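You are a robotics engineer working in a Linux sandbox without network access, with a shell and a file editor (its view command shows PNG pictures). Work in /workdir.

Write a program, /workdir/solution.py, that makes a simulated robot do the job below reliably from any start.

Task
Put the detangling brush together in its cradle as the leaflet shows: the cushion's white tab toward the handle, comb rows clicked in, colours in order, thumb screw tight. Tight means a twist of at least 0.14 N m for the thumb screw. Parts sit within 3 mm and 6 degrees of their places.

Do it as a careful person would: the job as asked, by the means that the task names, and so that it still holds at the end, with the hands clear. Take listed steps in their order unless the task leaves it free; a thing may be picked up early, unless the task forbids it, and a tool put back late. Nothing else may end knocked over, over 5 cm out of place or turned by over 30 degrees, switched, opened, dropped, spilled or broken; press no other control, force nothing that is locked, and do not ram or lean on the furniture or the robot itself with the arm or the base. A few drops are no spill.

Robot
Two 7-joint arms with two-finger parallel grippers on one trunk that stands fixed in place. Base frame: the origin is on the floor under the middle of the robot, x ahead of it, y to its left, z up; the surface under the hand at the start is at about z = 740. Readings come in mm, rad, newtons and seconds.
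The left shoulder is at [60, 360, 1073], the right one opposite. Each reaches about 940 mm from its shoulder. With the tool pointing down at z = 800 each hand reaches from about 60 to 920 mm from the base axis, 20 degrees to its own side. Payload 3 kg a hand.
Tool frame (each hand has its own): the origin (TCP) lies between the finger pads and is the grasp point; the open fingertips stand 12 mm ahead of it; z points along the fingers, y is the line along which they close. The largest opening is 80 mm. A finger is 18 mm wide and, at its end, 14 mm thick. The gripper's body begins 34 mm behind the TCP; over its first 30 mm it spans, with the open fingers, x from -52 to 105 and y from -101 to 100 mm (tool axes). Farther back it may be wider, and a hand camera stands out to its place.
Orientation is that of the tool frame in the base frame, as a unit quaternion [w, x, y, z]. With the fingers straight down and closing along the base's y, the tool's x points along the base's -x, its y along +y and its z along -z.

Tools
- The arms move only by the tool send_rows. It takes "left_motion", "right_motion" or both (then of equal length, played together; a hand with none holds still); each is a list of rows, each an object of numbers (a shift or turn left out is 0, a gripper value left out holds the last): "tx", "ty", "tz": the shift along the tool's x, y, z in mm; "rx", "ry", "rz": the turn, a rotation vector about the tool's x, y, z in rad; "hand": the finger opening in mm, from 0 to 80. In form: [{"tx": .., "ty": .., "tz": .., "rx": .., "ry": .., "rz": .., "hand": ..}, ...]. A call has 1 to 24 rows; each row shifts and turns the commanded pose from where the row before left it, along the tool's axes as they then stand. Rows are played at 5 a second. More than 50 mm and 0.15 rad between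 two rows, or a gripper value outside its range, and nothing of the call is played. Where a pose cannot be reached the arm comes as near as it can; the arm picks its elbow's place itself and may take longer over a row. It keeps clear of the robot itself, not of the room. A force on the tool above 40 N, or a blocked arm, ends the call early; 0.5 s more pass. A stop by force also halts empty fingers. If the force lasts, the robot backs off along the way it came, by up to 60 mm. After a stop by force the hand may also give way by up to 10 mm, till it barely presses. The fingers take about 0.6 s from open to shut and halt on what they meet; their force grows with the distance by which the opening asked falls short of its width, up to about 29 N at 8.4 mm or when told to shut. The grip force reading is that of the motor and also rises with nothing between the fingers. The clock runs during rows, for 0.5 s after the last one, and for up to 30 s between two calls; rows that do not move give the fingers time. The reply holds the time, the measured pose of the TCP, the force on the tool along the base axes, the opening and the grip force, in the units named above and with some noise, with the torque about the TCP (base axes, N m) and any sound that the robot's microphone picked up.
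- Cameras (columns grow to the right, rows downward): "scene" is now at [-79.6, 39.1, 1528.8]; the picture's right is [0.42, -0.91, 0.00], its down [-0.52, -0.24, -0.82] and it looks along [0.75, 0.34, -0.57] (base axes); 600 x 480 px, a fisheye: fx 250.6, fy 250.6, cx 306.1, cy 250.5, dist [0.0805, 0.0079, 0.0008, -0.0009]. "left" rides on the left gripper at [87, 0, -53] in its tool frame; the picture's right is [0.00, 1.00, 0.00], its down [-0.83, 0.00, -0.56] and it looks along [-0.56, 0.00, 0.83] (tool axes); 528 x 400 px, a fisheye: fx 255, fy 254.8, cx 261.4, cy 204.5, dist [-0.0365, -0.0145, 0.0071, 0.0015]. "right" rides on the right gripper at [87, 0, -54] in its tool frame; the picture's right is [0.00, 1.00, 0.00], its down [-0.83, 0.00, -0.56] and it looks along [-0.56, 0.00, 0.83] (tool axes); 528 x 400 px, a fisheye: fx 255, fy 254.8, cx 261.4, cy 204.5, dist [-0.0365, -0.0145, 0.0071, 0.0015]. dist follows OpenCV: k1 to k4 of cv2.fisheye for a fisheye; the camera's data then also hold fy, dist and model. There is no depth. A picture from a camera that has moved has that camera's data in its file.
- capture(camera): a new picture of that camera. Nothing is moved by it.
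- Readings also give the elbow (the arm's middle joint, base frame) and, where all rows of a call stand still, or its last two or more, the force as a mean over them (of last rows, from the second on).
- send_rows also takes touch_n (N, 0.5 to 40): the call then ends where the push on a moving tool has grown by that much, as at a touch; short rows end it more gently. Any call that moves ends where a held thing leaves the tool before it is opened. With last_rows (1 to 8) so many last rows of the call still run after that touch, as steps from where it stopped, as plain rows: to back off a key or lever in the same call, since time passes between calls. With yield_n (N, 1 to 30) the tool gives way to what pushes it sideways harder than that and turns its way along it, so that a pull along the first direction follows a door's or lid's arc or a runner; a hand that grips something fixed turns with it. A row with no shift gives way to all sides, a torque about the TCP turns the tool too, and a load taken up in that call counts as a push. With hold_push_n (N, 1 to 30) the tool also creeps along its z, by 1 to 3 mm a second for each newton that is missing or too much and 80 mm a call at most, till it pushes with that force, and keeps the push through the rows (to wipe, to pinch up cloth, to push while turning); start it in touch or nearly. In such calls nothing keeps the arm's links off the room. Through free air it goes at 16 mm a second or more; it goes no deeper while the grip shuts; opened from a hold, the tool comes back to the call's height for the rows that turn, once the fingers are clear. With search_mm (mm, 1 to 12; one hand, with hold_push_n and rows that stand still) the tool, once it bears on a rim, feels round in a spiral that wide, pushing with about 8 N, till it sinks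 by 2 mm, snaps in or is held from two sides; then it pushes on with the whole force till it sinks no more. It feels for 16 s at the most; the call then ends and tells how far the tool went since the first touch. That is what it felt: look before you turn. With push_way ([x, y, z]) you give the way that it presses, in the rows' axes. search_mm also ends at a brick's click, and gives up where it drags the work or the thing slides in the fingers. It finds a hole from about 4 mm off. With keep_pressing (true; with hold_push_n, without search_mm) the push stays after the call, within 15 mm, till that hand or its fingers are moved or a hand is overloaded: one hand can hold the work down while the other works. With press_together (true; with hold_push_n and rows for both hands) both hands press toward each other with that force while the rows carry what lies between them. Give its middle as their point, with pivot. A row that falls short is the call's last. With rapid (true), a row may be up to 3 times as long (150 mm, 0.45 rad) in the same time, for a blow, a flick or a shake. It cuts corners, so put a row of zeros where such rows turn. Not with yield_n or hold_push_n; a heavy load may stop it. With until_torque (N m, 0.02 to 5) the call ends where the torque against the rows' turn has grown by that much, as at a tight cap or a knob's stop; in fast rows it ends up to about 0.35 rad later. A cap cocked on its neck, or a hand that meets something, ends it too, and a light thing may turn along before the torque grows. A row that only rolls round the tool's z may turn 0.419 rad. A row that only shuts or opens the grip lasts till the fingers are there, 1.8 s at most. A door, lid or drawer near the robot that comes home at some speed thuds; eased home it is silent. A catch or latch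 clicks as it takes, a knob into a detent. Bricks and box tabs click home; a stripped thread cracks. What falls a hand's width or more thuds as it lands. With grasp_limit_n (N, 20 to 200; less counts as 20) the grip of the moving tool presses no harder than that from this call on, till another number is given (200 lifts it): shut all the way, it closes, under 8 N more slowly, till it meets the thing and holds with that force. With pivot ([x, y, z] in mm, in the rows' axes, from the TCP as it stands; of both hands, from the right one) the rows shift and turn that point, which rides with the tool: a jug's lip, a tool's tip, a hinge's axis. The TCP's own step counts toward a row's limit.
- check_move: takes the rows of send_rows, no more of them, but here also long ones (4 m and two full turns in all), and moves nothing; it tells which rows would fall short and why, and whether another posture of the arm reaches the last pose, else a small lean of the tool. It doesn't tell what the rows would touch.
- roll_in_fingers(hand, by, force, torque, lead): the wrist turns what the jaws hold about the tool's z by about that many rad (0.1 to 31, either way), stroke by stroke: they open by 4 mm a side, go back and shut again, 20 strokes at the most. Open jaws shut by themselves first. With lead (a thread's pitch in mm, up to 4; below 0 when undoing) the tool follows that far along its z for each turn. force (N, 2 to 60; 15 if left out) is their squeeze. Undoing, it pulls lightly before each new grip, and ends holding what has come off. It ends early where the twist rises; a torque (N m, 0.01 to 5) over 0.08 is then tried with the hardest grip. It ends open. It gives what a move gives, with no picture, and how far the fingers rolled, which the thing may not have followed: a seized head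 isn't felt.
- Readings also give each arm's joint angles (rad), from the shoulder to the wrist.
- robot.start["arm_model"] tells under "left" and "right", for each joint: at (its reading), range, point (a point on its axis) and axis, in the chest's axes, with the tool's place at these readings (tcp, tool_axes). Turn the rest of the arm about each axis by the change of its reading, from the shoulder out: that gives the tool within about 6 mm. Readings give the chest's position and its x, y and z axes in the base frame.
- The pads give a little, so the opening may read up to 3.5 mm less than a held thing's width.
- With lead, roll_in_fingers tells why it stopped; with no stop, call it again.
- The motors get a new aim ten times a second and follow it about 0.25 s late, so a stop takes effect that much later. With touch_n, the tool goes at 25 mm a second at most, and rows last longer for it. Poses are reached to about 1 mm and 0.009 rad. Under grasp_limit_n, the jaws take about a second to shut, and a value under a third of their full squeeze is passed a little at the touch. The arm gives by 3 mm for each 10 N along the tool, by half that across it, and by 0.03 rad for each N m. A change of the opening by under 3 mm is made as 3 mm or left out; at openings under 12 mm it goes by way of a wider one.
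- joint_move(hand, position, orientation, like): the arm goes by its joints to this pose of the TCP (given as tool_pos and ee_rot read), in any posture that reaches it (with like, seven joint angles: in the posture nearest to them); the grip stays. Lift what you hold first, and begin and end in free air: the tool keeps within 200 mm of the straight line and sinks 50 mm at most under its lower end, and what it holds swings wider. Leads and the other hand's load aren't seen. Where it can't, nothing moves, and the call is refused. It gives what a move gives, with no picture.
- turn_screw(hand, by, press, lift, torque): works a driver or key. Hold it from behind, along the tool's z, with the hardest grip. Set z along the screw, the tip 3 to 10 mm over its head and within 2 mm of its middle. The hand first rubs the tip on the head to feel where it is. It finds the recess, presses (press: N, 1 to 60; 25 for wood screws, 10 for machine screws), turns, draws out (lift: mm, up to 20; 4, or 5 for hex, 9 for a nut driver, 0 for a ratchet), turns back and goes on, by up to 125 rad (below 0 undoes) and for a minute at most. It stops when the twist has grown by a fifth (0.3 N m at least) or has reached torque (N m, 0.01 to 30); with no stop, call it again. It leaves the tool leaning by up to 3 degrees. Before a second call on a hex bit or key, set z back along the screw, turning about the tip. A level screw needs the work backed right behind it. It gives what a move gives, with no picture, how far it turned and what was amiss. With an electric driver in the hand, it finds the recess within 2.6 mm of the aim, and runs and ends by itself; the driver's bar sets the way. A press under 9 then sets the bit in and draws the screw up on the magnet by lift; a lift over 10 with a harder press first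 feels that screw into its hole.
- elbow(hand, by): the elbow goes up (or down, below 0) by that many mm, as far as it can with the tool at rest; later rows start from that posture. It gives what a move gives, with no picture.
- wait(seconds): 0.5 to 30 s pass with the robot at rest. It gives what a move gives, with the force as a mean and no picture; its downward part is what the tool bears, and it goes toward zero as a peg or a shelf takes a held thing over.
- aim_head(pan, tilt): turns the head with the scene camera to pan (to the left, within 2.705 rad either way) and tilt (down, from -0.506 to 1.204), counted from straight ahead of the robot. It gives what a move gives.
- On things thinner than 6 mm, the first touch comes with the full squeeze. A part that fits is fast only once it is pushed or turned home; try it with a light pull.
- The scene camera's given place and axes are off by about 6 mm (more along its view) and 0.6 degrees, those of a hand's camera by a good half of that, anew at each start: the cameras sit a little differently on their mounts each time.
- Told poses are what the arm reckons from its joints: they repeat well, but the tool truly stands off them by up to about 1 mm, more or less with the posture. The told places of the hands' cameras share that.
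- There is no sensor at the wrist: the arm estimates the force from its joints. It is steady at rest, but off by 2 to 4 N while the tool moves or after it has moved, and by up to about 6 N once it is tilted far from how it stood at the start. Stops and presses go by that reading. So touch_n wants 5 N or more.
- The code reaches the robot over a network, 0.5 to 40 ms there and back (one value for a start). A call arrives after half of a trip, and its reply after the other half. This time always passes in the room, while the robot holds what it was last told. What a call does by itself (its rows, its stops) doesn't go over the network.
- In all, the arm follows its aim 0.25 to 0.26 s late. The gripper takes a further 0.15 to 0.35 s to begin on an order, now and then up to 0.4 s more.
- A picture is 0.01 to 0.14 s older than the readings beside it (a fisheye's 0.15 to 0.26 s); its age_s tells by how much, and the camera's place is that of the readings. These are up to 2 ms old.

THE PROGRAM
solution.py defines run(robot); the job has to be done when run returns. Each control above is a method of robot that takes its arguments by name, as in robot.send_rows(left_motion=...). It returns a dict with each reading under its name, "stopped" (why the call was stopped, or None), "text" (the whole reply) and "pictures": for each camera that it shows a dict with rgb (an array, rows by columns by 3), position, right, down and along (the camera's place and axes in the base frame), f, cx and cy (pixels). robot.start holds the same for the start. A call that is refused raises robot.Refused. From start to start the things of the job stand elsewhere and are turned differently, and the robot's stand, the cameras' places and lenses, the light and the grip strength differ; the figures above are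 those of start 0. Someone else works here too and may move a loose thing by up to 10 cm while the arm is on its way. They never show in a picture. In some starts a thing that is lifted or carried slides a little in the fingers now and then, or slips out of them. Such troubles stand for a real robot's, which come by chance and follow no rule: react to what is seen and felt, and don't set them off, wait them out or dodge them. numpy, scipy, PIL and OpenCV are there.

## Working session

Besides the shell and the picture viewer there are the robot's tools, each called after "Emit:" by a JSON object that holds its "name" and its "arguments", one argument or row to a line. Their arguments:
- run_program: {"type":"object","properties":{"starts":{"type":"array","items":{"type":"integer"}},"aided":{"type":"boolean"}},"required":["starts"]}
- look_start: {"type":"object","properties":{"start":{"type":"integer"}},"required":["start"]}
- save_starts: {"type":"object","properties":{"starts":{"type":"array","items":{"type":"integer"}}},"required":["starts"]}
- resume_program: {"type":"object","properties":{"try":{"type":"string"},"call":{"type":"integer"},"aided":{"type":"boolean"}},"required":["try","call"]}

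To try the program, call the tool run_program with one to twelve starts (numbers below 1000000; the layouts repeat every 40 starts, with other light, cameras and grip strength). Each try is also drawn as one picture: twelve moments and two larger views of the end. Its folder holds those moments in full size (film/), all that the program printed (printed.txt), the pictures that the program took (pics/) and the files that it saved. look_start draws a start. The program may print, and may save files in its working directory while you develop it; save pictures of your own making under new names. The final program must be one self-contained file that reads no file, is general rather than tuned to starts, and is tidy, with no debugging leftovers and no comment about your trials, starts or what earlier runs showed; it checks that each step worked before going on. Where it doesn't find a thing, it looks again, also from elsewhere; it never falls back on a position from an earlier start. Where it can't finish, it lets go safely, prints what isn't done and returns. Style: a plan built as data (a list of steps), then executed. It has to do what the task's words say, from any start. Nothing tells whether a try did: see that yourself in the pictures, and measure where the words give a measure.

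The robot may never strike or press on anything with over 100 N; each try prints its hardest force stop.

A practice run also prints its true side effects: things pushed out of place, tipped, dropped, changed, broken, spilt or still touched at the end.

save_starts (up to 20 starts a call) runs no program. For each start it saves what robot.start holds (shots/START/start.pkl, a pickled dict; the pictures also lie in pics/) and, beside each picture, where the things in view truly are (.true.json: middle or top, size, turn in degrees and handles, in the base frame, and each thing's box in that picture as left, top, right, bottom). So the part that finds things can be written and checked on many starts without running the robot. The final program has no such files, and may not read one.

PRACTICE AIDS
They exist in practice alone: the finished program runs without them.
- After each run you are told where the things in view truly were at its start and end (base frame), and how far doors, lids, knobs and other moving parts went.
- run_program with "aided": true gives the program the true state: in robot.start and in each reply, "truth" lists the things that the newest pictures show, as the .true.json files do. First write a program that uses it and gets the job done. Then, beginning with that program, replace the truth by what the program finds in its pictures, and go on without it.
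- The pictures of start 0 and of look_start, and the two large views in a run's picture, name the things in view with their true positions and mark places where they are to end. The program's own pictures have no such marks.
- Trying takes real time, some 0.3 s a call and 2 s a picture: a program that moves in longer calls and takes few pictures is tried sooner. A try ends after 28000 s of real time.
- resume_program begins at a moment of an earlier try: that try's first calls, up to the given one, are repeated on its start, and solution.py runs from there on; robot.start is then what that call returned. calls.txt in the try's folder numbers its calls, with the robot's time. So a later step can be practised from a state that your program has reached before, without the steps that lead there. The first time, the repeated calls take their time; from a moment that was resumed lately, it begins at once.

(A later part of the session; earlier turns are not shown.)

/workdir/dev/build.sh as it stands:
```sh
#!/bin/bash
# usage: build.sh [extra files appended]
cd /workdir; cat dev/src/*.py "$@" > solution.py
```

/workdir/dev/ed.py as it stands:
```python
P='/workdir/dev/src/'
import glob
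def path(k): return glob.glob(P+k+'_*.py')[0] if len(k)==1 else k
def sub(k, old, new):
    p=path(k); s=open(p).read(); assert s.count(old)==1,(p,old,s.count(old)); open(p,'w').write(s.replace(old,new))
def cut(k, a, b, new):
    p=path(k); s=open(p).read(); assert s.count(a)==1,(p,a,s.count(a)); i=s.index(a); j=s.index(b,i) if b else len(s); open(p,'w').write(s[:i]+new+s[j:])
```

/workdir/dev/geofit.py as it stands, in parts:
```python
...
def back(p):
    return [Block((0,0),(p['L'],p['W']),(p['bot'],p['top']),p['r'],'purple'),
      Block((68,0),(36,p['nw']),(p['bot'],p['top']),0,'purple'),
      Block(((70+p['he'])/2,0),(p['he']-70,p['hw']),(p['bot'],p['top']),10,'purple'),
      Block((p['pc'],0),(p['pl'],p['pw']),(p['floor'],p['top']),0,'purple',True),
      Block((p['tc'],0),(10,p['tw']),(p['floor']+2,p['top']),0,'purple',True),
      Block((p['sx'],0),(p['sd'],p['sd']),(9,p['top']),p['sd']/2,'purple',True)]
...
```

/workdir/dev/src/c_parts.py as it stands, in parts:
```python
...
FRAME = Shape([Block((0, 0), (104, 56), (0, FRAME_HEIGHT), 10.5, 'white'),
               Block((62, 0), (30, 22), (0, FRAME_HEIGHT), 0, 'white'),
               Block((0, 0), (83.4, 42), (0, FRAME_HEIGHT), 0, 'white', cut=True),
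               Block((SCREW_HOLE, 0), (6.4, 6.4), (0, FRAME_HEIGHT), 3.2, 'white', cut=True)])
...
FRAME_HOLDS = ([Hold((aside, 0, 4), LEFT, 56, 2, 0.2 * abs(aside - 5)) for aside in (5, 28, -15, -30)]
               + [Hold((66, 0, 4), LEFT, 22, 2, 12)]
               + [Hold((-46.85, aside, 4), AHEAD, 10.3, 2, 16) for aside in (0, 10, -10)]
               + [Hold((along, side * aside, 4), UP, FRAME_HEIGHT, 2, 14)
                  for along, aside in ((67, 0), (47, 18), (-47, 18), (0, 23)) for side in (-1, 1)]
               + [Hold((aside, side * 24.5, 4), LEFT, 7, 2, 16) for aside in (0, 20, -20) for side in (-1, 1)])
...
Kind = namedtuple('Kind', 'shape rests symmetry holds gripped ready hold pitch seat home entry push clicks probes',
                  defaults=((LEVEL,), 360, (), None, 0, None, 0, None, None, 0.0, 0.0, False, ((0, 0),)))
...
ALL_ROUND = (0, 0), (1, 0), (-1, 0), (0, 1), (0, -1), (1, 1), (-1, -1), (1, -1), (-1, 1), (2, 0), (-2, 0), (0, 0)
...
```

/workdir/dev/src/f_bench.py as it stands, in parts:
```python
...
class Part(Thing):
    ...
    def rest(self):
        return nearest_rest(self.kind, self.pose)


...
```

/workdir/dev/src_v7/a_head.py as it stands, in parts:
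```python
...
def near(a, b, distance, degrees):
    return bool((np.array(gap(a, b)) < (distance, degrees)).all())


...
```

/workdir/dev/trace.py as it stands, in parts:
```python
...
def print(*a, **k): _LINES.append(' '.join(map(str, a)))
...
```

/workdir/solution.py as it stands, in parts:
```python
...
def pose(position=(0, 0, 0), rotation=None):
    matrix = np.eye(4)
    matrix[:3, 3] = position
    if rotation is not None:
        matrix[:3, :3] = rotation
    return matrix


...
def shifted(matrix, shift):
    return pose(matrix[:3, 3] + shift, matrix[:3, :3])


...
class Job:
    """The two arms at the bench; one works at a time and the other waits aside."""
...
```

```bash
cd /workdir && cat dev/src/e_arm* dev/src/g_plan*
```

```text
# ---------------------------------------------------------------- arms

DOWN = np.diag([-1.0, 1.0, -1.0])       # fingers straight down, camera toward the robot
ROW_SHIFT, ROW_TURN, ROWS_PER_CALL = 45.0, 0.14, 24
ROW_KEYS = 'tx', 'ty', 'tz', 'rx', 'ry', 'rz'
REST = [{'tx': 0.0}]


def upright(position, yaw, tilt=0.0):
    """Tool pose with the fingers down; `tilt` leans it about its y so that the camera rises."""
    return pose(position, turn('z', yaw) @ DOWN @ turn('y', tilt))


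def yaw_and_lean(rotation):
    """A tool orientation as a yaw in degrees followed by a lean (rotation vector, base axes)."""
    axis = np.cross(-UP, rotation[:, 2])
    lean = unit(axis) * np.arctan2(np.linalg.norm(axis), -rotation[2, 2])
    return heading(Rotation.from_rotvec(-lean).apply(-rotation[:, 0])), lean


class Stopped(Exception):
    """A step did not work out; the text says what was seen or felt."""


class Arm:
    """One arm with its gripper and camera."""

    def __init__(self, robot, name, readings):
        self.robot, self.name, self.readings = robot, name, readings
        self.side = 1 if name == 'left' else -1
        self.shoulder = np.array(robot.start['chest position']) + robot.start['arm_model'][name]['point'][0]
        self.mount = np.zeros(6)
        self.aim, self.doubt = self.tool, 1.0
        self.clicks = 0     # how many snaps have been heard, less the pops of what came out again

    @property
    def tool(self):
        w, x, y, z = self.readings[self.name + '_ee_rot']
        return pose(self.readings[self.name + '_tool_pos'], Rotation.from_quat([x, y, z, w]).as_matrix())

    @property
    def opening(self):
        return self.readings[self.name + '_opening']

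    @property
    def downward(self):
        """The way down, in the tool's axes."""
        return list(map(float, -self.aim[2, :3]))

    def call(self, control, **arguments):
        """A control after which the commanded pose is taken from the readings."""
        reply = getattr(self.robot, control)(**arguments)
        self.readings.update(reply)
        self.aim, self.doubt = self.tool, 1.0
        sounds = ' '.join(line for line in reply['text'].splitlines() if line.startswith('heard'))
        self.clicks += sounds.count('snap') - sounds.count('pop')
        return reply

    def send(self, rows, **options):
        """Play rows in as many calls as they need; the last reply is returned.

        The joints move in steps, so the tool stands a little off its commanded pose. That pose is
        therefore followed through the rows and drawn only gradually toward the readings.
        """
        for start in range(0, len(rows), ROWS_PER_CALL):
            batch, aim, doubt = rows[start:start + ROWS_PER_CALL], self.aim, self.doubt
            for row in batch:
                aim = aim @ small_pose([row.get(key, 0.0) for key in ROW_KEYS])
            doubt += (gap(aim, self.aim)[0] / 300) ** 2
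            reply = self.call('send_rows', **{self.name + '_motion': batch}, **options)
            if reply['stopped'] or 'hold_push_n' in options:
                break
            if not near(aim, self.tool, 2.5, 2.5):      # the arm may still be on its way
                self.call('send_rows', **{self.name + '_motion': REST * 3})
            if near(aim, self.tool, 2.5, 2.5):
                gain = doubt / (doubt + 1)
                self.aim, self.doubt = aim @ small_pose(gain * pose_step(inverse(aim) @ self.tool)), gain
        return reply

    def twist(self, tool):
        """The wrist's turn from the arm's plane in degrees, on the side on which the joint allows it."""
        offset = yaw_and_lean(tool[:3, :3])[0] - heading(tool[:3, 3] - self.shoulder)
        return wrap(offset + 45 * self.side) - 45 * self.side

    def reaches(self, tool, spare=6.0):
        """Whether a pose lies well within the arm's stretch and the wrist's turn."""
        flange = tool[:3, 3] - 207 * tool[:3, 2] - self.shoulder
        along = flange @ tool[:3, 2]
        stretch = np.hypot(along, np.sqrt(max(flange @ flange - along ** 2, 0)) - 88)
        lean = np.degrees(np.linalg.norm(yaw_and_lean(tool[:3, :3])[1]))
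        return stretch < 719 - spare and abs(self.twist(tool) + 45 * self.side) < 149 - lean

    def path(self, start, goal, step):
        """Poses along a straight line from `start` on, with the wrist turning the way its joint allows."""
        leans = [yaw_and_lean(end[:3, :3])[1] for end in (start, goal)]
        yaws = [self.twist(end) + heading(end[:3, 3] - self.shoulder) for end in (start, goal)]
        swing = np.hypot(np.radians(yaws[1] - yaws[0]), np.linalg.norm(leans[1] - leans[0]))
        count = int(max(1, np.ceil(gap(start, goal)[0] / step), np.ceil(1.1 * swing / ROW_TURN)))
        return [pose(start[:3, 3] + share * (goal[:3, 3] - start[:3, 3]),
                     Rotation.from_rotvec(leans[0] + share * (leans[1] - leans[0])).as_matrix()
                     @ turn('z', yaws[0] + share * (yaws[1] - yaws[0])) @ DOWN)
                for share in np.linspace(0, 1, count + 1)]

    def move(self, goal, opening=None, step=ROW_SHIFT, rest=0, **options):
        """Go to a tool pose on a straight line."""
        path = self.path(self.aim, goal, step)
        rows = [dict(zip(ROW_KEYS, map(float, pose_step(inverse(last) @ here)))) for last, here in zip(path, path[1:])]
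        if opening is not None:
            rows[0]['hand'] = float(opening)
        return self.send(rows + REST * rest, **options)

    def go(self, goal, **options):
        """A move that is to meet nothing."""
        stopped = self.move(goal, **options)['stopped']
        if stopped:
            raise Stopped(f'the {self.name} arm was stopped: {stopped}')

    def unwind(self, goal):
        """Go to a pose in free air by the joints, into the posture that is most like the one at the start."""
        x, y, z, w = map(float, Rotation.from_matrix(goal[:3, :3]).as_quat())
        self.call('joint_move', hand=self.name, position=goal[:3, 3].tolist(), orientation=[w, x, y, z],
                  like=list(map(float, self.robot.start[self.name + '_joint angles'])))

    def grip(self, opening, **options):
        return self.send([{'hand': float(opening)}] + REST * 2, **options)

    def look(self):
        picture = self.robot.capture(camera=self.name)['pictures'][self.name]
        return View(picture, self.tool, self.opening, self.mount)


# ---------------------------------------------------------------- choosing the next move

LOW_CLUTTER, TALL_CLUTTER = 42.0, 150.0     # heights taken for things outside the kit; large ones may be tall
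MARGINS = 5.0, 3.5, 2.5, 1.5                # room on each side of a finger, the most wished for first
PITCHES = 0, 10, -10, 20, -20, 30, -30
TIP_FROM, TIP_TO = 51, -35                  # the pitches between which the hand can tip a part on the table
STEEP_YAWS = 90, 75, 105, 60, 120           # the right hand's yaws at such a pitch
TOPPLES = turn('y', -108), turn('x', 40), turn('x', -40)      # the hand's swings that right an overturned cushion
STAGE, SIDING = (-170, -130), (-150, 160)   # from the brush: where parts are turned, and where they are put aside

# A move takes a part by `grasp` (the tool's pose in the part's frame) from the pose `origin` to the pose `goal`.
Move = namedtuple('Move', 'purpose part arm grasp width margin origin goal')


class Relief:
    """A height map of the table with these things on it, in cells of a millimetre."""
    SIZE = np.array([800, 1500])

    def __init__(self, bench, things, large=LOW_CLUTTER):
        self.origin = bench.back.middle[:2] - self.SIZE / 2
        heights = np.zeros(self.SIZE, np.float32)
        np.maximum.at(heights, self.cells(bench.clutter), np.where(bench.large, large, LOW_CLUTTER))
        heights = cv2.dilate(heights, np.ones((7, 7), np.uint8))
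        behind = 6 - bench.before_leaflet(np.moveaxis(np.indices(self.SIZE), 0, -1) + self.origin)
        heights = np.maximum(heights, behind / np.tan(np.radians(LEAFLET_LEAN))).astype(np.float32) + bench.table
        for thing in things:
            points = thing.skin()
            np.maximum.at(heights, self.cells(points), points[:, 2] + 1)
        self.maps = {0: heights}

    def cells(self, points):
        return tuple(np.clip(np.round(points[..., :2] - self.origin), 0, self.SIZE - 1).astype(int).T)

    def clearance(self, points, margin):
        """The least height of these points over whatever lies within `margin` of them."""
        if margin not in self.maps:
            span = np.arange(-int(margin), int(margin) + 1)
            self.maps[margin] = cv2.dilate(self.maps[0], (np.hypot(span, span[:, None]) <= margin).astype(np.uint8))
        return float((points[:, 2] - self.maps[margin][self.cells(points)]).min())

    def room(self, tool, opening, margin):
        """How far the hand could sink from this pose."""
        return min(self.clearance(apply(tool, finger_points(opening)), margin),
                   self.clearance(apply(tool, GRIPPER_POINTS), max(margin, 8)))


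def grasp_pose(where, hold, flip, pitch):
    """The tool's pose for a hold from above on a part at `where`; None if the hold's line is too steep."""
    across = flip * where[:3, :3] @ hold.axis
    if abs(across[2]) > 0.72:
        return None
    ahead = unit(np.cross(UP, across))
    down = np.cross(ahead, across)
    rotation = np.column_stack([ahead, across, down]) @ turn('y', pitch)
    touch = rotation @ (-9 * np.clip(pitch / 40, -1, 1), 0, 12)
    lowest = max(rotation @ (side * 9, 0, 12) @ down for side in (-1, 1))
    sink = touch @ down - lowest + hold.depth
    return pose(apply(where, hold.point) + ahead * hold.lead - touch + down * sink, rotation)


class Planner:
    """Finds the move that brings one part nearer to its place, with the other things lying as they do now."""

    def __init__(self, bench, arms, part, *without):
        self.bench, self.arms, self.part, self.kind = bench, arms, part, part.kind
        self.others = bench.things(part, *without)
        self.relief = Relief(bench, self.others)

    @cached_property
    def loose_relief(self):
        return Relief(self.bench, [thing for thing in self.others if thing in self.bench.loose()])

    def grasps(self, where, holds, pitches):
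        """The ways to take the part at `where` that have reach and room, the best first, as moves with no goal."""
        options = []
        for hold, flip, pitch in product(holds, (1, -1), pitches):
            tool = grasp_pose(where, hold, flip, pitch)
            steep = pitch > max(PITCHES)
            if tool is None or steep and abs(wrap(yaw_and_lean(tool[:3, :3])[0] - STEEP_YAWS[0])) > 40:
                continue
            grasp = inverse(where) @ tool
            cost = (hold.cost + 0.25 * abs(pitch) + 0.6 * hold.width * abs(tool[2, 1])
                    + 15 * sum(near(grasp, other, 6, 15) for other in self.part.failed))
            for number, arm in enumerate(self.arms[:1] if steep else self.arms):
                if arm.reaches(tool):
                    handy = cost + 4 * number + abs(arm.twist(tool) + 45 * arm.side) / 90
                    options += [(3 * margin - handy, Move(None, self.part, arm, grasp, hold.width, margin, where, None))
                                for margin in (MARGINS[:1] if steep else MARGINS)]
        return (move for _, move in ranked(options) if self.has_room(where, move, move.margin))

    def has_room(self, where, move, margin):
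        return self.relief.room(where @ move.grasp, move.width + 2 * move.margin, margin) > 0.5

    def fitting(self, where):
        """Straight into its seat, with the camera over the brush's handle if the part allows."""
        rest = nearest_rest(self.kind, where)
        if rest.number != self.kind.ready or rest.degrees > 12:
            return None
        homes = [self.bench.home(self.part) @ pose(rotation=twin) for twin in twins(self.kind.symmetry)]
        for move in self.grasps(where, [self.kind.hold], [self.kind.pitch]):
            goal = max(homes, key=lambda home: (home @ move.grasp)[:3, 0] @ self.bench.back.pose[:3, 0])
            tool = goal @ move.grasp
            if tool[2, 2] < -0.7 and move.arm.reaches(tool) and self.loose_relief.room(tool, move.width + 8, 3.5) > 0.5:
                return move._replace(purpose='fit', goal=goal)

    def swung(self, move, swing):
        """The part's pose on the table at its old place, after a turn of the hand about the tool's axes."""
        place = [*apply(move.origin, self.kind.shape.box.mean(0))[:2], self.bench.table]
        return resting(self.kind.shape, (move.origin @ move.grasp)[:3, :3] @ swing @ move.grasp[:3, :3].T, place)

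    def tipping(self, where):
        """A quarter turn about the line of the fingers, toward the way of lying from which it is fitted."""
        now = nearest_rest(self.kind, where)
        if now.number == self.kind.ready or now.degrees > 12:
            return None
        for move in self.grasps(where, [hold for hold in self.kind.holds if hold.cost < 15], [TIP_FROM]):
            goal = self.swung(move, turn('y', TIP_TO - TIP_FROM))
            then, tool = nearest_rest(self.kind, goal), goal @ move.grasp
            if then.degrees < 8 and then.number in {self.kind.ready, 0} - {now.number} and move.arm.reaches(tool):
                room = self.relief.room(tool, move.width + 16, move.margin)
                if room > 0.5:
                    return move._replace(purpose='tip', goal=goal)
                if room > -7 and then.number != self.kind.ready:
                    return move._replace(purpose='shift', goal=shifted(goal, UP * (1 - room)))

    def toppling(self, where):
        """For an overturned cushion with room round it: onto an edge from which it falls the right way up."""
        shape = self.kind.shape
        if shape is not CUSHION or where[2, 2] > 0.4 or self.relief.clearance(apply(where, shape.skin[0]), 45) < -3:
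            return None
        for move in self.grasps(where, self.kind.holds, (TIP_FROM, 0)):
            for goal in (self.swung(move, swing) for swing in TOPPLES):
                tool = goal @ move.grasp
                if (goal[2, 2] > 0.28 and move.arm.reaches(tool)
                        and self.relief.room(tool, move.width + 10, move.margin) > 0.5):
                    return move._replace(purpose='shift', goal=goal)

    def onward(self, where):
        return self.fitting(where) or self.tipping(where) or self.toppling(where)

    def free_poses(self, where, offset, level=True):
        """Poses on free wood near an offset from the brush, those with most room first.

        The part lies in the way that is nearest to `where` or, if it is not to be level, is tilted as it is there.
        """
        wished = self.bench.back.pose[:3, 3] + [*offset, 0]
        places = (wished + lattice(np.arange(-60, 101, 20), np.arange(-160, 161, 20), 0)).reshape(-1, 3)
        free = cv2.distanceTransform((self.relief.maps[0] < self.bench.table + 1).astype(np.uint8), cv2.DIST_L2, 3)
        merits = np.minimum(free[self.relief.cells(places)], 125) - 0.15 * np.linalg.norm(places - wished, axis=1)
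        entries = [(merit, place) for merit, place in zip(merits, places) if self.bench.on_wood(place) > 50]
        if level:
            rest = nearest_rest(self.kind, where)
            rotation = self.kind.rests[rest.number] @ rest.pose[:3, :3].T @ where[:3, :3]
            yaws = STEEP_YAWS if self.kind.symmetry < 360 else (-90, -45, -135, 0, 180)
        else:
            rotation, yaws = where[:3, :3], (0, 45, -45)
        poses = [resting(self.kind.shape, turn('z', yaw) @ rotation, place)
                 for _, place in distinct(entries, lambda a, b: np.linalg.norm(a[1] - b[1]) > 30, 8) for yaw in yaws]
        return [goal for goal in poses if self.relief.clearance(apply(goal, self.kind.shape.skin[0]), 8) > -1]

    def placing(self, moves, goals):
        """The first of these moves that can end at one of these poses, or a few mm over it."""
        for move, goal in ((move, goal) for move in moves for goal in goals):
            if move.arm.reaches(goal @ move.grasp):
                room = self.relief.room(goal @ move.grasp, move.width + 10, MARGINS[0])
                if room > -5:
                    return move._replace(purpose='shift', goal=shifted(goal, UP * max(0.0, 1 - room)))

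    def shifting(self, offset):
        """To a free place, if possible one from which it can go on."""
        where = self.part.pose
        moves = list(islice(self.grasps(where, self.kind.holds, PITCHES), 40))
        goals = self.free_poses(where, offset) if moves else []
        return (self.placing(moves, [goal for goal in goals if offset == STAGE and self.onward(goal)])
                or self.placing(moves, goals) or self.placing(moves, self.free_poses(where, offset, level=False)))

    def dragging(self):
        """Over the table under the shut fingertips, to a place where there is room to take it."""
        where, skin = self.part.pose, self.part.skin()
        top = skin[skin[:, 2] > skin[:, 2].max() - 1.5]
        spot = apply(inverse(where), top[np.linalg.norm(top - top.mean(0), axis=1).argmin()])
        presses = [Hold(spot, turn('z', yaw) @ LEFT @ where[:3, :3], 0, 0, 0) for yaw in range(0, 180, 15)]
        presses = list(islice(self.grasps(where, presses, PITCHES), 20))
        core = skin - 1.5 * unit((skin - self.part.middle) * (1, 1, 0))     # at a pinch it may graze other things
        for margin, length, yaw in product((3, 0), (30, 55, 80, 110, 145, 180), range(0, 360, 15)):
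            steps = [turn('z', yaw) @ self.bench.back.pose[:3, 0] * by for by in range(length, 0, -5)]
            path = [shifted(where, step) for step in steps]
            if (all(self.relief.clearance(core + step, margin) > -1.5 for step in steps)
                    and self.bench.on_wood(path[0][:3, 3]) > 25
                    and any(move.margin == MARGINS[0] and self.has_room(path[0], move, 10)
                            for move in self.grasps(path[0], self.kind.holds, PITCHES[:3]))):
                for move in presses:
                    if all(move.arm.reaches(at @ move.grasp) and self.has_room(at, move, move.margin) for at in path):
                        return move._replace(purpose='drag', goal=path[0])

    def best(self):
        return self.onward(self.part.pose) or self.shifting(STAGE)


def next_move(bench, arms, part):
    """A move for the part, or one that first takes away what lies on it, on its seat or in the way."""
    def put_aside(parts):
        return next(filter(None, (Planner(bench, arms, other).shifting(SIDING) for other in parts)), None)

    def within(distance):
        return [other for other in sorted(distances, key=distances.get) if distances[other] < distance]

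    distances = {other: part.distance(other.skin(5)).min() for other in bench.loose()
                 if other is not part and other.pose is not None}
    leaning = [other for other in within(1) if other.rest.degrees > 5]
    planner = Planner(bench, arms, part)
    return (put_aside(other for other in within(np.inf) if other in leaning or bench.on_brush(other))
            or planner.best()
            or put_aside(other for other in within(60) if Planner(bench, arms, part, other).best())
            or planner.dragging()
            or put_aside(within(120)))
```

```bash
cd /workdir && cat > /tmp/e.py <<'EOF'
from ed import sub
sub('f', "part.sure &= near(sighting.pose, part.rest.pose, 5, 360) or part is target", "part.sure &= near(sighting.pose, part.rest.pose, 5, 360)")
sub('c', """    'frame': Kind(FRAME, holds=FRAME_HOLDS, hold=FRAME_HOLDS[0],
""", """    'frame': Kind(FRAME, holds=FRAME_HOLDS, hold=FRAME_HOLDS[0], probes=ALL_ROUND,
""")
EOF
./py /tmp/e.py && diff -r dev/src_v7 dev/src; cat dev/stress.py; cat dev/bias.py; cat dev/trace.py
```

```text
diff -r dev/src_v7/c_parts.py dev/src/c_parts.py
57c57
<                   for height, width, depth, cost in ((8.5, 41, 1.5, 5), (2.45, 45, 6, 0))
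---
>                   for height, width, depth, cost in ((8.5, 41, 1.5, 5), (2.45, 45, 6, 0), (2.45, 45, 2.5, 9))
77a78
> LENGTHWISE = (1, 0), (2.5, 0), (-0.5, 0), (1, 0)
86c87
<     'frame': Kind(FRAME, holds=FRAME_HOLDS, hold=FRAME_HOLDS[0],
---
>     'frame': Kind(FRAME, holds=FRAME_HOLDS, hold=FRAME_HOLDS[0], probes=ALL_ROUND,
89c90
<                         hold=Hold((0, 0, 7), LEFT, 21.2, 5.5, 0), pitch=55, seat='frame',
---
>                         hold=Hold((0, 0, 7), LEFT, 21.2, 5.5, 0), pitch=55, seat='frame', probes=LENGTHWISE,
diff -r dev/src_v7/f_bench.py dev/src/f_bench.py
139c139
<         if (part in self.loose() and self.parts[part.kind.seat].fitted
---
>         if (part in self.loose() and self.parts[part.kind.seat] not in self.loose()
148a149,150
>         if part.shape is CUSHION and trials:    # its outline is much the same either way up
>             trials = ranked(trials + tried([trials[0].pose @ pose(UP * CUSHION_HEIGHT, turn('x', 180))], views[:1]))
214c216
<                     part.sure &= near(sighting.pose, part.rest.pose, 5, 360) or part is target
---
>                     part.sure &= near(sighting.pose, part.rest.pose, 5, 360)
diff -r dev/src_v7/h_job.py dev/src/h_job.py
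322,328c322,330
<     def screw_gap(self, screw):
<         """How far a picture shows the screw's knob over the frame."""
<         view, others = self.look(), self.bench.things(screw)
<         screw.slack = np.array([1, 1, 4, 1e-3, 1e-3, 1e-3])
<         if fit(screw, [view], others, (8, 5, 3, 2, 1.5)).support(view, others) < 0.3:
<             raise Stopped(f'the {screw.name} is not seen in its hole')
<         return screw.pose[2, 3] - self.bench.home(screw)[2, 3] + THREAD_LENGTH
---
>     def screw_gap(self, seated):
>         """How far the shut fingers feel the knob to stand over the frame; they would turn it at this pose there."""
>         knob = shifted(seated, UP * 8)
>         self.travel(shifted(knob, UP * 20), 0)
>         height = self.descend(shifted(knob, UP * -3), 12) - 3
>         self.arm.go(shifted(knob, UP * 20), step=10)
>         if height < -2:
>             raise Stopped('the thumb screw is not felt in its hole')
>         return height
335,336c337,338
<         self.travel(shifted(seated, UP * 30), 33)
<         left = min(self.screw_gap(screw), THREAD_LENGTH)
---
>         left = min(self.screw_gap(seated), THREAD_LENGTH)
>         self.arm.grip(33)
350,353c352,353
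<         screw.pose[2, 3] = self.bench.home(screw)[2, 3] - THREAD_LENGTH + max(left, 0.0)
<         self.arm.go(shifted(self.arm.aim, UP * 20), step=10)
<         self.arm.go(shifted(seated, UP * 30))
<         if self.screw_gap(screw) > 2.5 or twists:
---
>         self.arm.go(shifted(self.arm.aim, UP * 28), step=10)
>         if self.screw_gap(seated) > 2 or twists:
354a355
>         screw.pose = shifted(self.bench.home(screw), UP * -THREAD_LENGTH)

# ======== dev stress: drop parts over the brush ========
_rng = None; _dropped = set()
_insert = Job.insert
def _insert2(j):
    global _rng
    if _rng is None: _rng = np.random.default_rng(int(abs(j.robot.start['right_tool_pos'][0] * 977 + j.arms[0].mount[0] * 1e4)) + STRESS_SEED)
    name = j.held.part.name
    if name not in _dropped and _rng.random() < STRESS.get(name, STRESS['row']):
        _dropped.add(name)
        off = np.array([_rng.uniform(-35, 8), _rng.uniform(-25, 25), 0]) * _rng.choice([0.15, 1, 1])
        j.travel(shifted(j.held.goal @ j.held.grasp, off + UP * _rng.uniform(42, 50)))
        j.arm.grip(j.held.width + 10); j.arm.send(REST * 3); j.arm.move(shifted(j.arm.aim, UP * 20)); j.arm.grip(0)
        raise Stopped(f'DROPPED at {off.round()}')
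    _dropped.add(name)
    _insert(j)
Job.insert = _insert2
STRESS_SEED = 0
STRESS = {'cushion': 0.6, 'row': 0.4, 'frame': 0.7, 'thumb screw': 0.7}

# ======== dev: biased cushion aim, cushion step only ========
_push = Job.push_home
_BIAS = []
def _push2(j, tool):
    if not _BIAS:
        rng = np.random.default_rng(int(abs(j.robot.start['left_tool_pos'][0] * 10 + j.bench.back.pose[0, 3] * 1000)))
        a = rng.uniform(0, 2 * np.pi); _BIAS.append(np.array([np.cos(a), np.sin(a)]) * rng.uniform(1.1, 1.6))
    print('   bias', _BIAS[0].round(2))
    return _push(j, shifted(tool, j.bench.back.pose[:3, :2] @ _BIAS[0]))
Job.push_home = _push2
_wrap(Job, 'enters', after=lambda j, r, t, p: f'{p} {r} z {j.arm.tool[2,3]-t[2,3]:.1f}')
PLAN[2:-1] = []


# ======== dev trace ========
import pickle, traceback, time as _time
_LOG = []
class _Recorder:
    def __init__(s, robot):
        s.robot, s.start, s.Refused, s.n, s.truth, s.t = robot, robot.start, robot.Refused, 0, {}, 0
        s.note(robot.start); _LOG.append(('start', {}, s.slim(robot.start)))
    def note(s, r):
        for o in r.get('truth') or []: s.truth[o['name']] = o
        s.t = r.get('time_s', s.t)
    def slim(s, r):
        r = dict(r); r['text'] = '\n'.join(l for l in r.get('text', '').split('\n') if not l.startswith('truth'))
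        r['pictures'] = {k: {a: b for a, b in v.items() if a != 'rgb'} for k, v in (r.get('pictures') or {}).items()}
        return r
    def __getattr__(s, name):
        def call(**a):
            s.n += 1
            r = getattr(s.robot, name)(**a); s.note(r); _LOG.append((name, a, s.slim(r)))
            extra = [l.replace('the force on the tool changed by as much as was asked','TOUCH').split('; the commanded pose')[0][:200] for l in r.get('text', '').split('\n') if l and not l.startswith(('left_', 'right_', 'time_s', 'chest', 'head pan', 'left joints', 'right joints', 'truth'))]
            if name != 'capture' and (r.get('stopped') or 'heard' in r['text'] or 'hold_push_n' in a or (name == 'roll_in_fingers' and 'rose' in r['text'])):
                h = a.get('hand') or ('left' if 'left_motion' in a else 'right')
                print(f'      #{s.n} {name}', {k: v for k, v in a.items() if 'motion' not in k and k != 'push_way'}, r[h + '_tool_pos'], 'F', r[h + '_contact_force'], 'op', r[h + '_opening'], extra)
            return r
        return call
_R = None
def _tname(n): return {'cushion': 'brush cushion', 'frame': 'brush frame'}.get(n, n.replace(' row', ' comb row'))
def _err(p):
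    t = _R.truth.get(_tname(p.name))
    if p.pose is None: return f'{p.name} LOST' + (f" true {t['centre']}" if t else '')
    return f"{p.name} {p.middle.round(1)} r{p.rest.number}/{p.rest.degrees:.0f} " + (f"ov {p.overlap(p.views[0]) or 0:.2f} sup {p.support(p.views[0]):.2f} nv{len(p.views)}" if p.views else '') + (f" err {(p.middle - t['centre']).round(1)} ttilt {t['tilt']}" if t else '')
def _wrap(cls, name, before=None, after=None):
    f = getattr(cls, name)
    def g(self, *a, **k):
        if before: print(f'#{_R.n} t{_R.t:.0f} {name}', before(self, *a, **k))
        r = f(self, *a, **k)
        if after and after(self, r, *a, **k) != 'ok': print(f'   #{_R.n} {name} ->', after(self, r, *a, **k))
        return r
    setattr(cls, name, g)
    for plan in (PLAN, RECOVERY):
        for i, st in enumerate(plan):
            if st[1] is f: plan[i] = (st[0], g, *st[2:])
_wrap(Job, 'survey', after=lambda j, r: f'table {j.bench.table:.2f} back {j.bench.back.pose[:3,3].round(1)} mounts {[a.mount[:3].round(1) for a in j.arms]}\n     ' + '\n     '.join(_err(p) for p in j.bench.loose()))
_wrap(Job, 'inspect', after=lambda j, r, p: _err(p))
_wrap(Job, 'seek', before=lambda j, p: p.name, after=lambda j, r, p: _err(p))
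_wrap(Job, 'pick', after=lambda j, r, m, w: f'op {j.arm.opening}')
_wrap(Job, 'approach', before=lambda j, m: f"{m.purpose} {m.arm.name} w{m.width} m{m.margin} lean {np.degrees(np.linalg.norm(yaw_and_lean((m.part.pose@m.grasp)[:3,:3])[1])):.0f} {_err(m.part)}", after=lambda j, r, m: 'ok' if r is not None else 'REPLAN ' + _err(m.part))
_sight = Job.sight_seat
def _sight2(j):
    g = j.held.grasp; b = j.bench.back.pose
    try: r = _sight(j)
    except Stopped: print('   sight: slid', pose_step(j.held.grasp @ inverse(g))[:3].round(1)); raise
    d = pose_step(j.held.grasp @ inverse(g))
    seat = j.bench.parts[j.held.part.kind.seat]
    print(f'   #{_R.n} sight: inhand {d[:3].round(2)} {np.degrees(d[3:]).round(1)} back {(j.bench.back.pose[:3,3]-b[:3,3])[:2].round(2)} seat {apply(inverse(j.bench.back.pose), seat.pose[:3,3])[:2].round(2)} home {(r@j.held.grasp)[:3,3].round(1)}')
    return r
Job.sight_seat = _sight2
_wrap(Bench, 'sits', after=lambda b, r, p, v: f'{r} ' + _err(p))
_wrap(Job, 'screw_gap', after=lambda j, r, p: f'{r:.1f} ' + _err(j.bench.parts['thumb screw']))
_wrap(Job, 'enters', after=lambda j, r, t, p: 'ok' if r else f'{p} z {j.arm.tool[2,3]-t[2,3]:.1f}')
_wrap(Job, 'calibrate', after=lambda j, r, v: f'{r:.2f}')
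_wrap(Job, 'tighten', before=lambda j, n: '', after=lambda j, r, n: 'tight')
_wrap(Job, 'lay_back', before=lambda j: f'op {j.arm.opening} held {j.held is not None}')
_wrap(Job, 'check', after=lambda j, r: 'checked')
def _attempt(j, words, action, *a):
    try: action(j, *a)
    except Exception as e:
        print(f'{words}: {e}')
        if not isinstance(e, (Stopped, j.robot.Refused)): print('BUG', traceback.format_exc())
        return False
    return True
Job.attempt = _attempt
_STATE = {}
_look = Arm.look
def _look2(a):
    v = _look(a); j = _JOB[0]; b = j.bench
    _STATE[_R.n] = dict(mount=a.mount.copy(), poses={k: p.pose for k, p in b.parts.items()}, fitted=[k for k, p in b.parts.items() if p.fitted],
        views={k: [getattr(w, 'n', 0) for w in p.views] for k, p in b.parts.items()}, held=j.held and (j.held.part.name, j.held.grasp, j.held.purpose), caller=traceback.extract_stack()[-3].name,
        table=b.table, leaflet=b.leaflet, clutter=b.clutter, large=b.large, wood=b.wood, truth=dict(_R.truth))
    v.n = _R.n
    return v
Arm.look = _look2
_JOB = [None]
_init = Job.__init__
def _init2(j, r): _init(j, r); _JOB[0] = j
Job.__init__ = _init2
_LINES = []
_print = print
def print(*a, **k): _LINES.append(' '.join(map(str, a)))
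_run = run
def run(robot):
    global _R
    np.set_printoptions(suppress=True, linewidth=200)
    _R = _Recorder(robot); t0 = _time.process_time()
    try: _run(_R)
    except Exception: print('CRASH', traceback.format_exc())
    trouble = [l for l in _LINES if not l.startswith(('#', ' ', 'The brush is'))]
    print(f'END calls {_R.n} t {_R.t:.0f} cpu {_time.process_time()-t0:.0f}')
    _print('TIGHT' if any('-> tight' in l for l in _LINES) else 'FAILED', len(trouble), 'troubles')
    if getattr(robot, 'replay', 0) != 1:
        pickle.dump(_LOG, open('log.pkl', 'wb')); pickle.dump(_STATE, open('state.pkl', 'wb')); open('trace.txt', 'w').write('\n'.join(_LINES) + '\n')
```

```bash
cd /workdir && cat > dev/bias2.py <<'EOF'

# ======== dev: biased frame aim ========
_push = Job.push_home
_BIAS = []
def _push2(j, tool):
    if j.held.part.name != 'frame': return _push(j, tool)
    if not _BIAS:
        rng = np.random.default_rng(int(abs(j.robot.start['left_tool_pos'][0] * 10 + j.bench.back.pose[0, 3] * 1000)))
        a = rng.uniform(0, 2 * np.pi); _BIAS.append(np.array([np.cos(a), np.sin(a)]) * rng.uniform(1.1, 1.6))
    print('   bias', _BIAS[0].round(2))
    return _push(j, shifted(tool, j.bench.back.pose[:3, :2] @ _BIAS[0]))
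Job.push_home = _push2
EOF
dev/build.sh dev/trace.py dev/bias2.py && python3 -m py_compile solution.py
```

```text
(no output)
```

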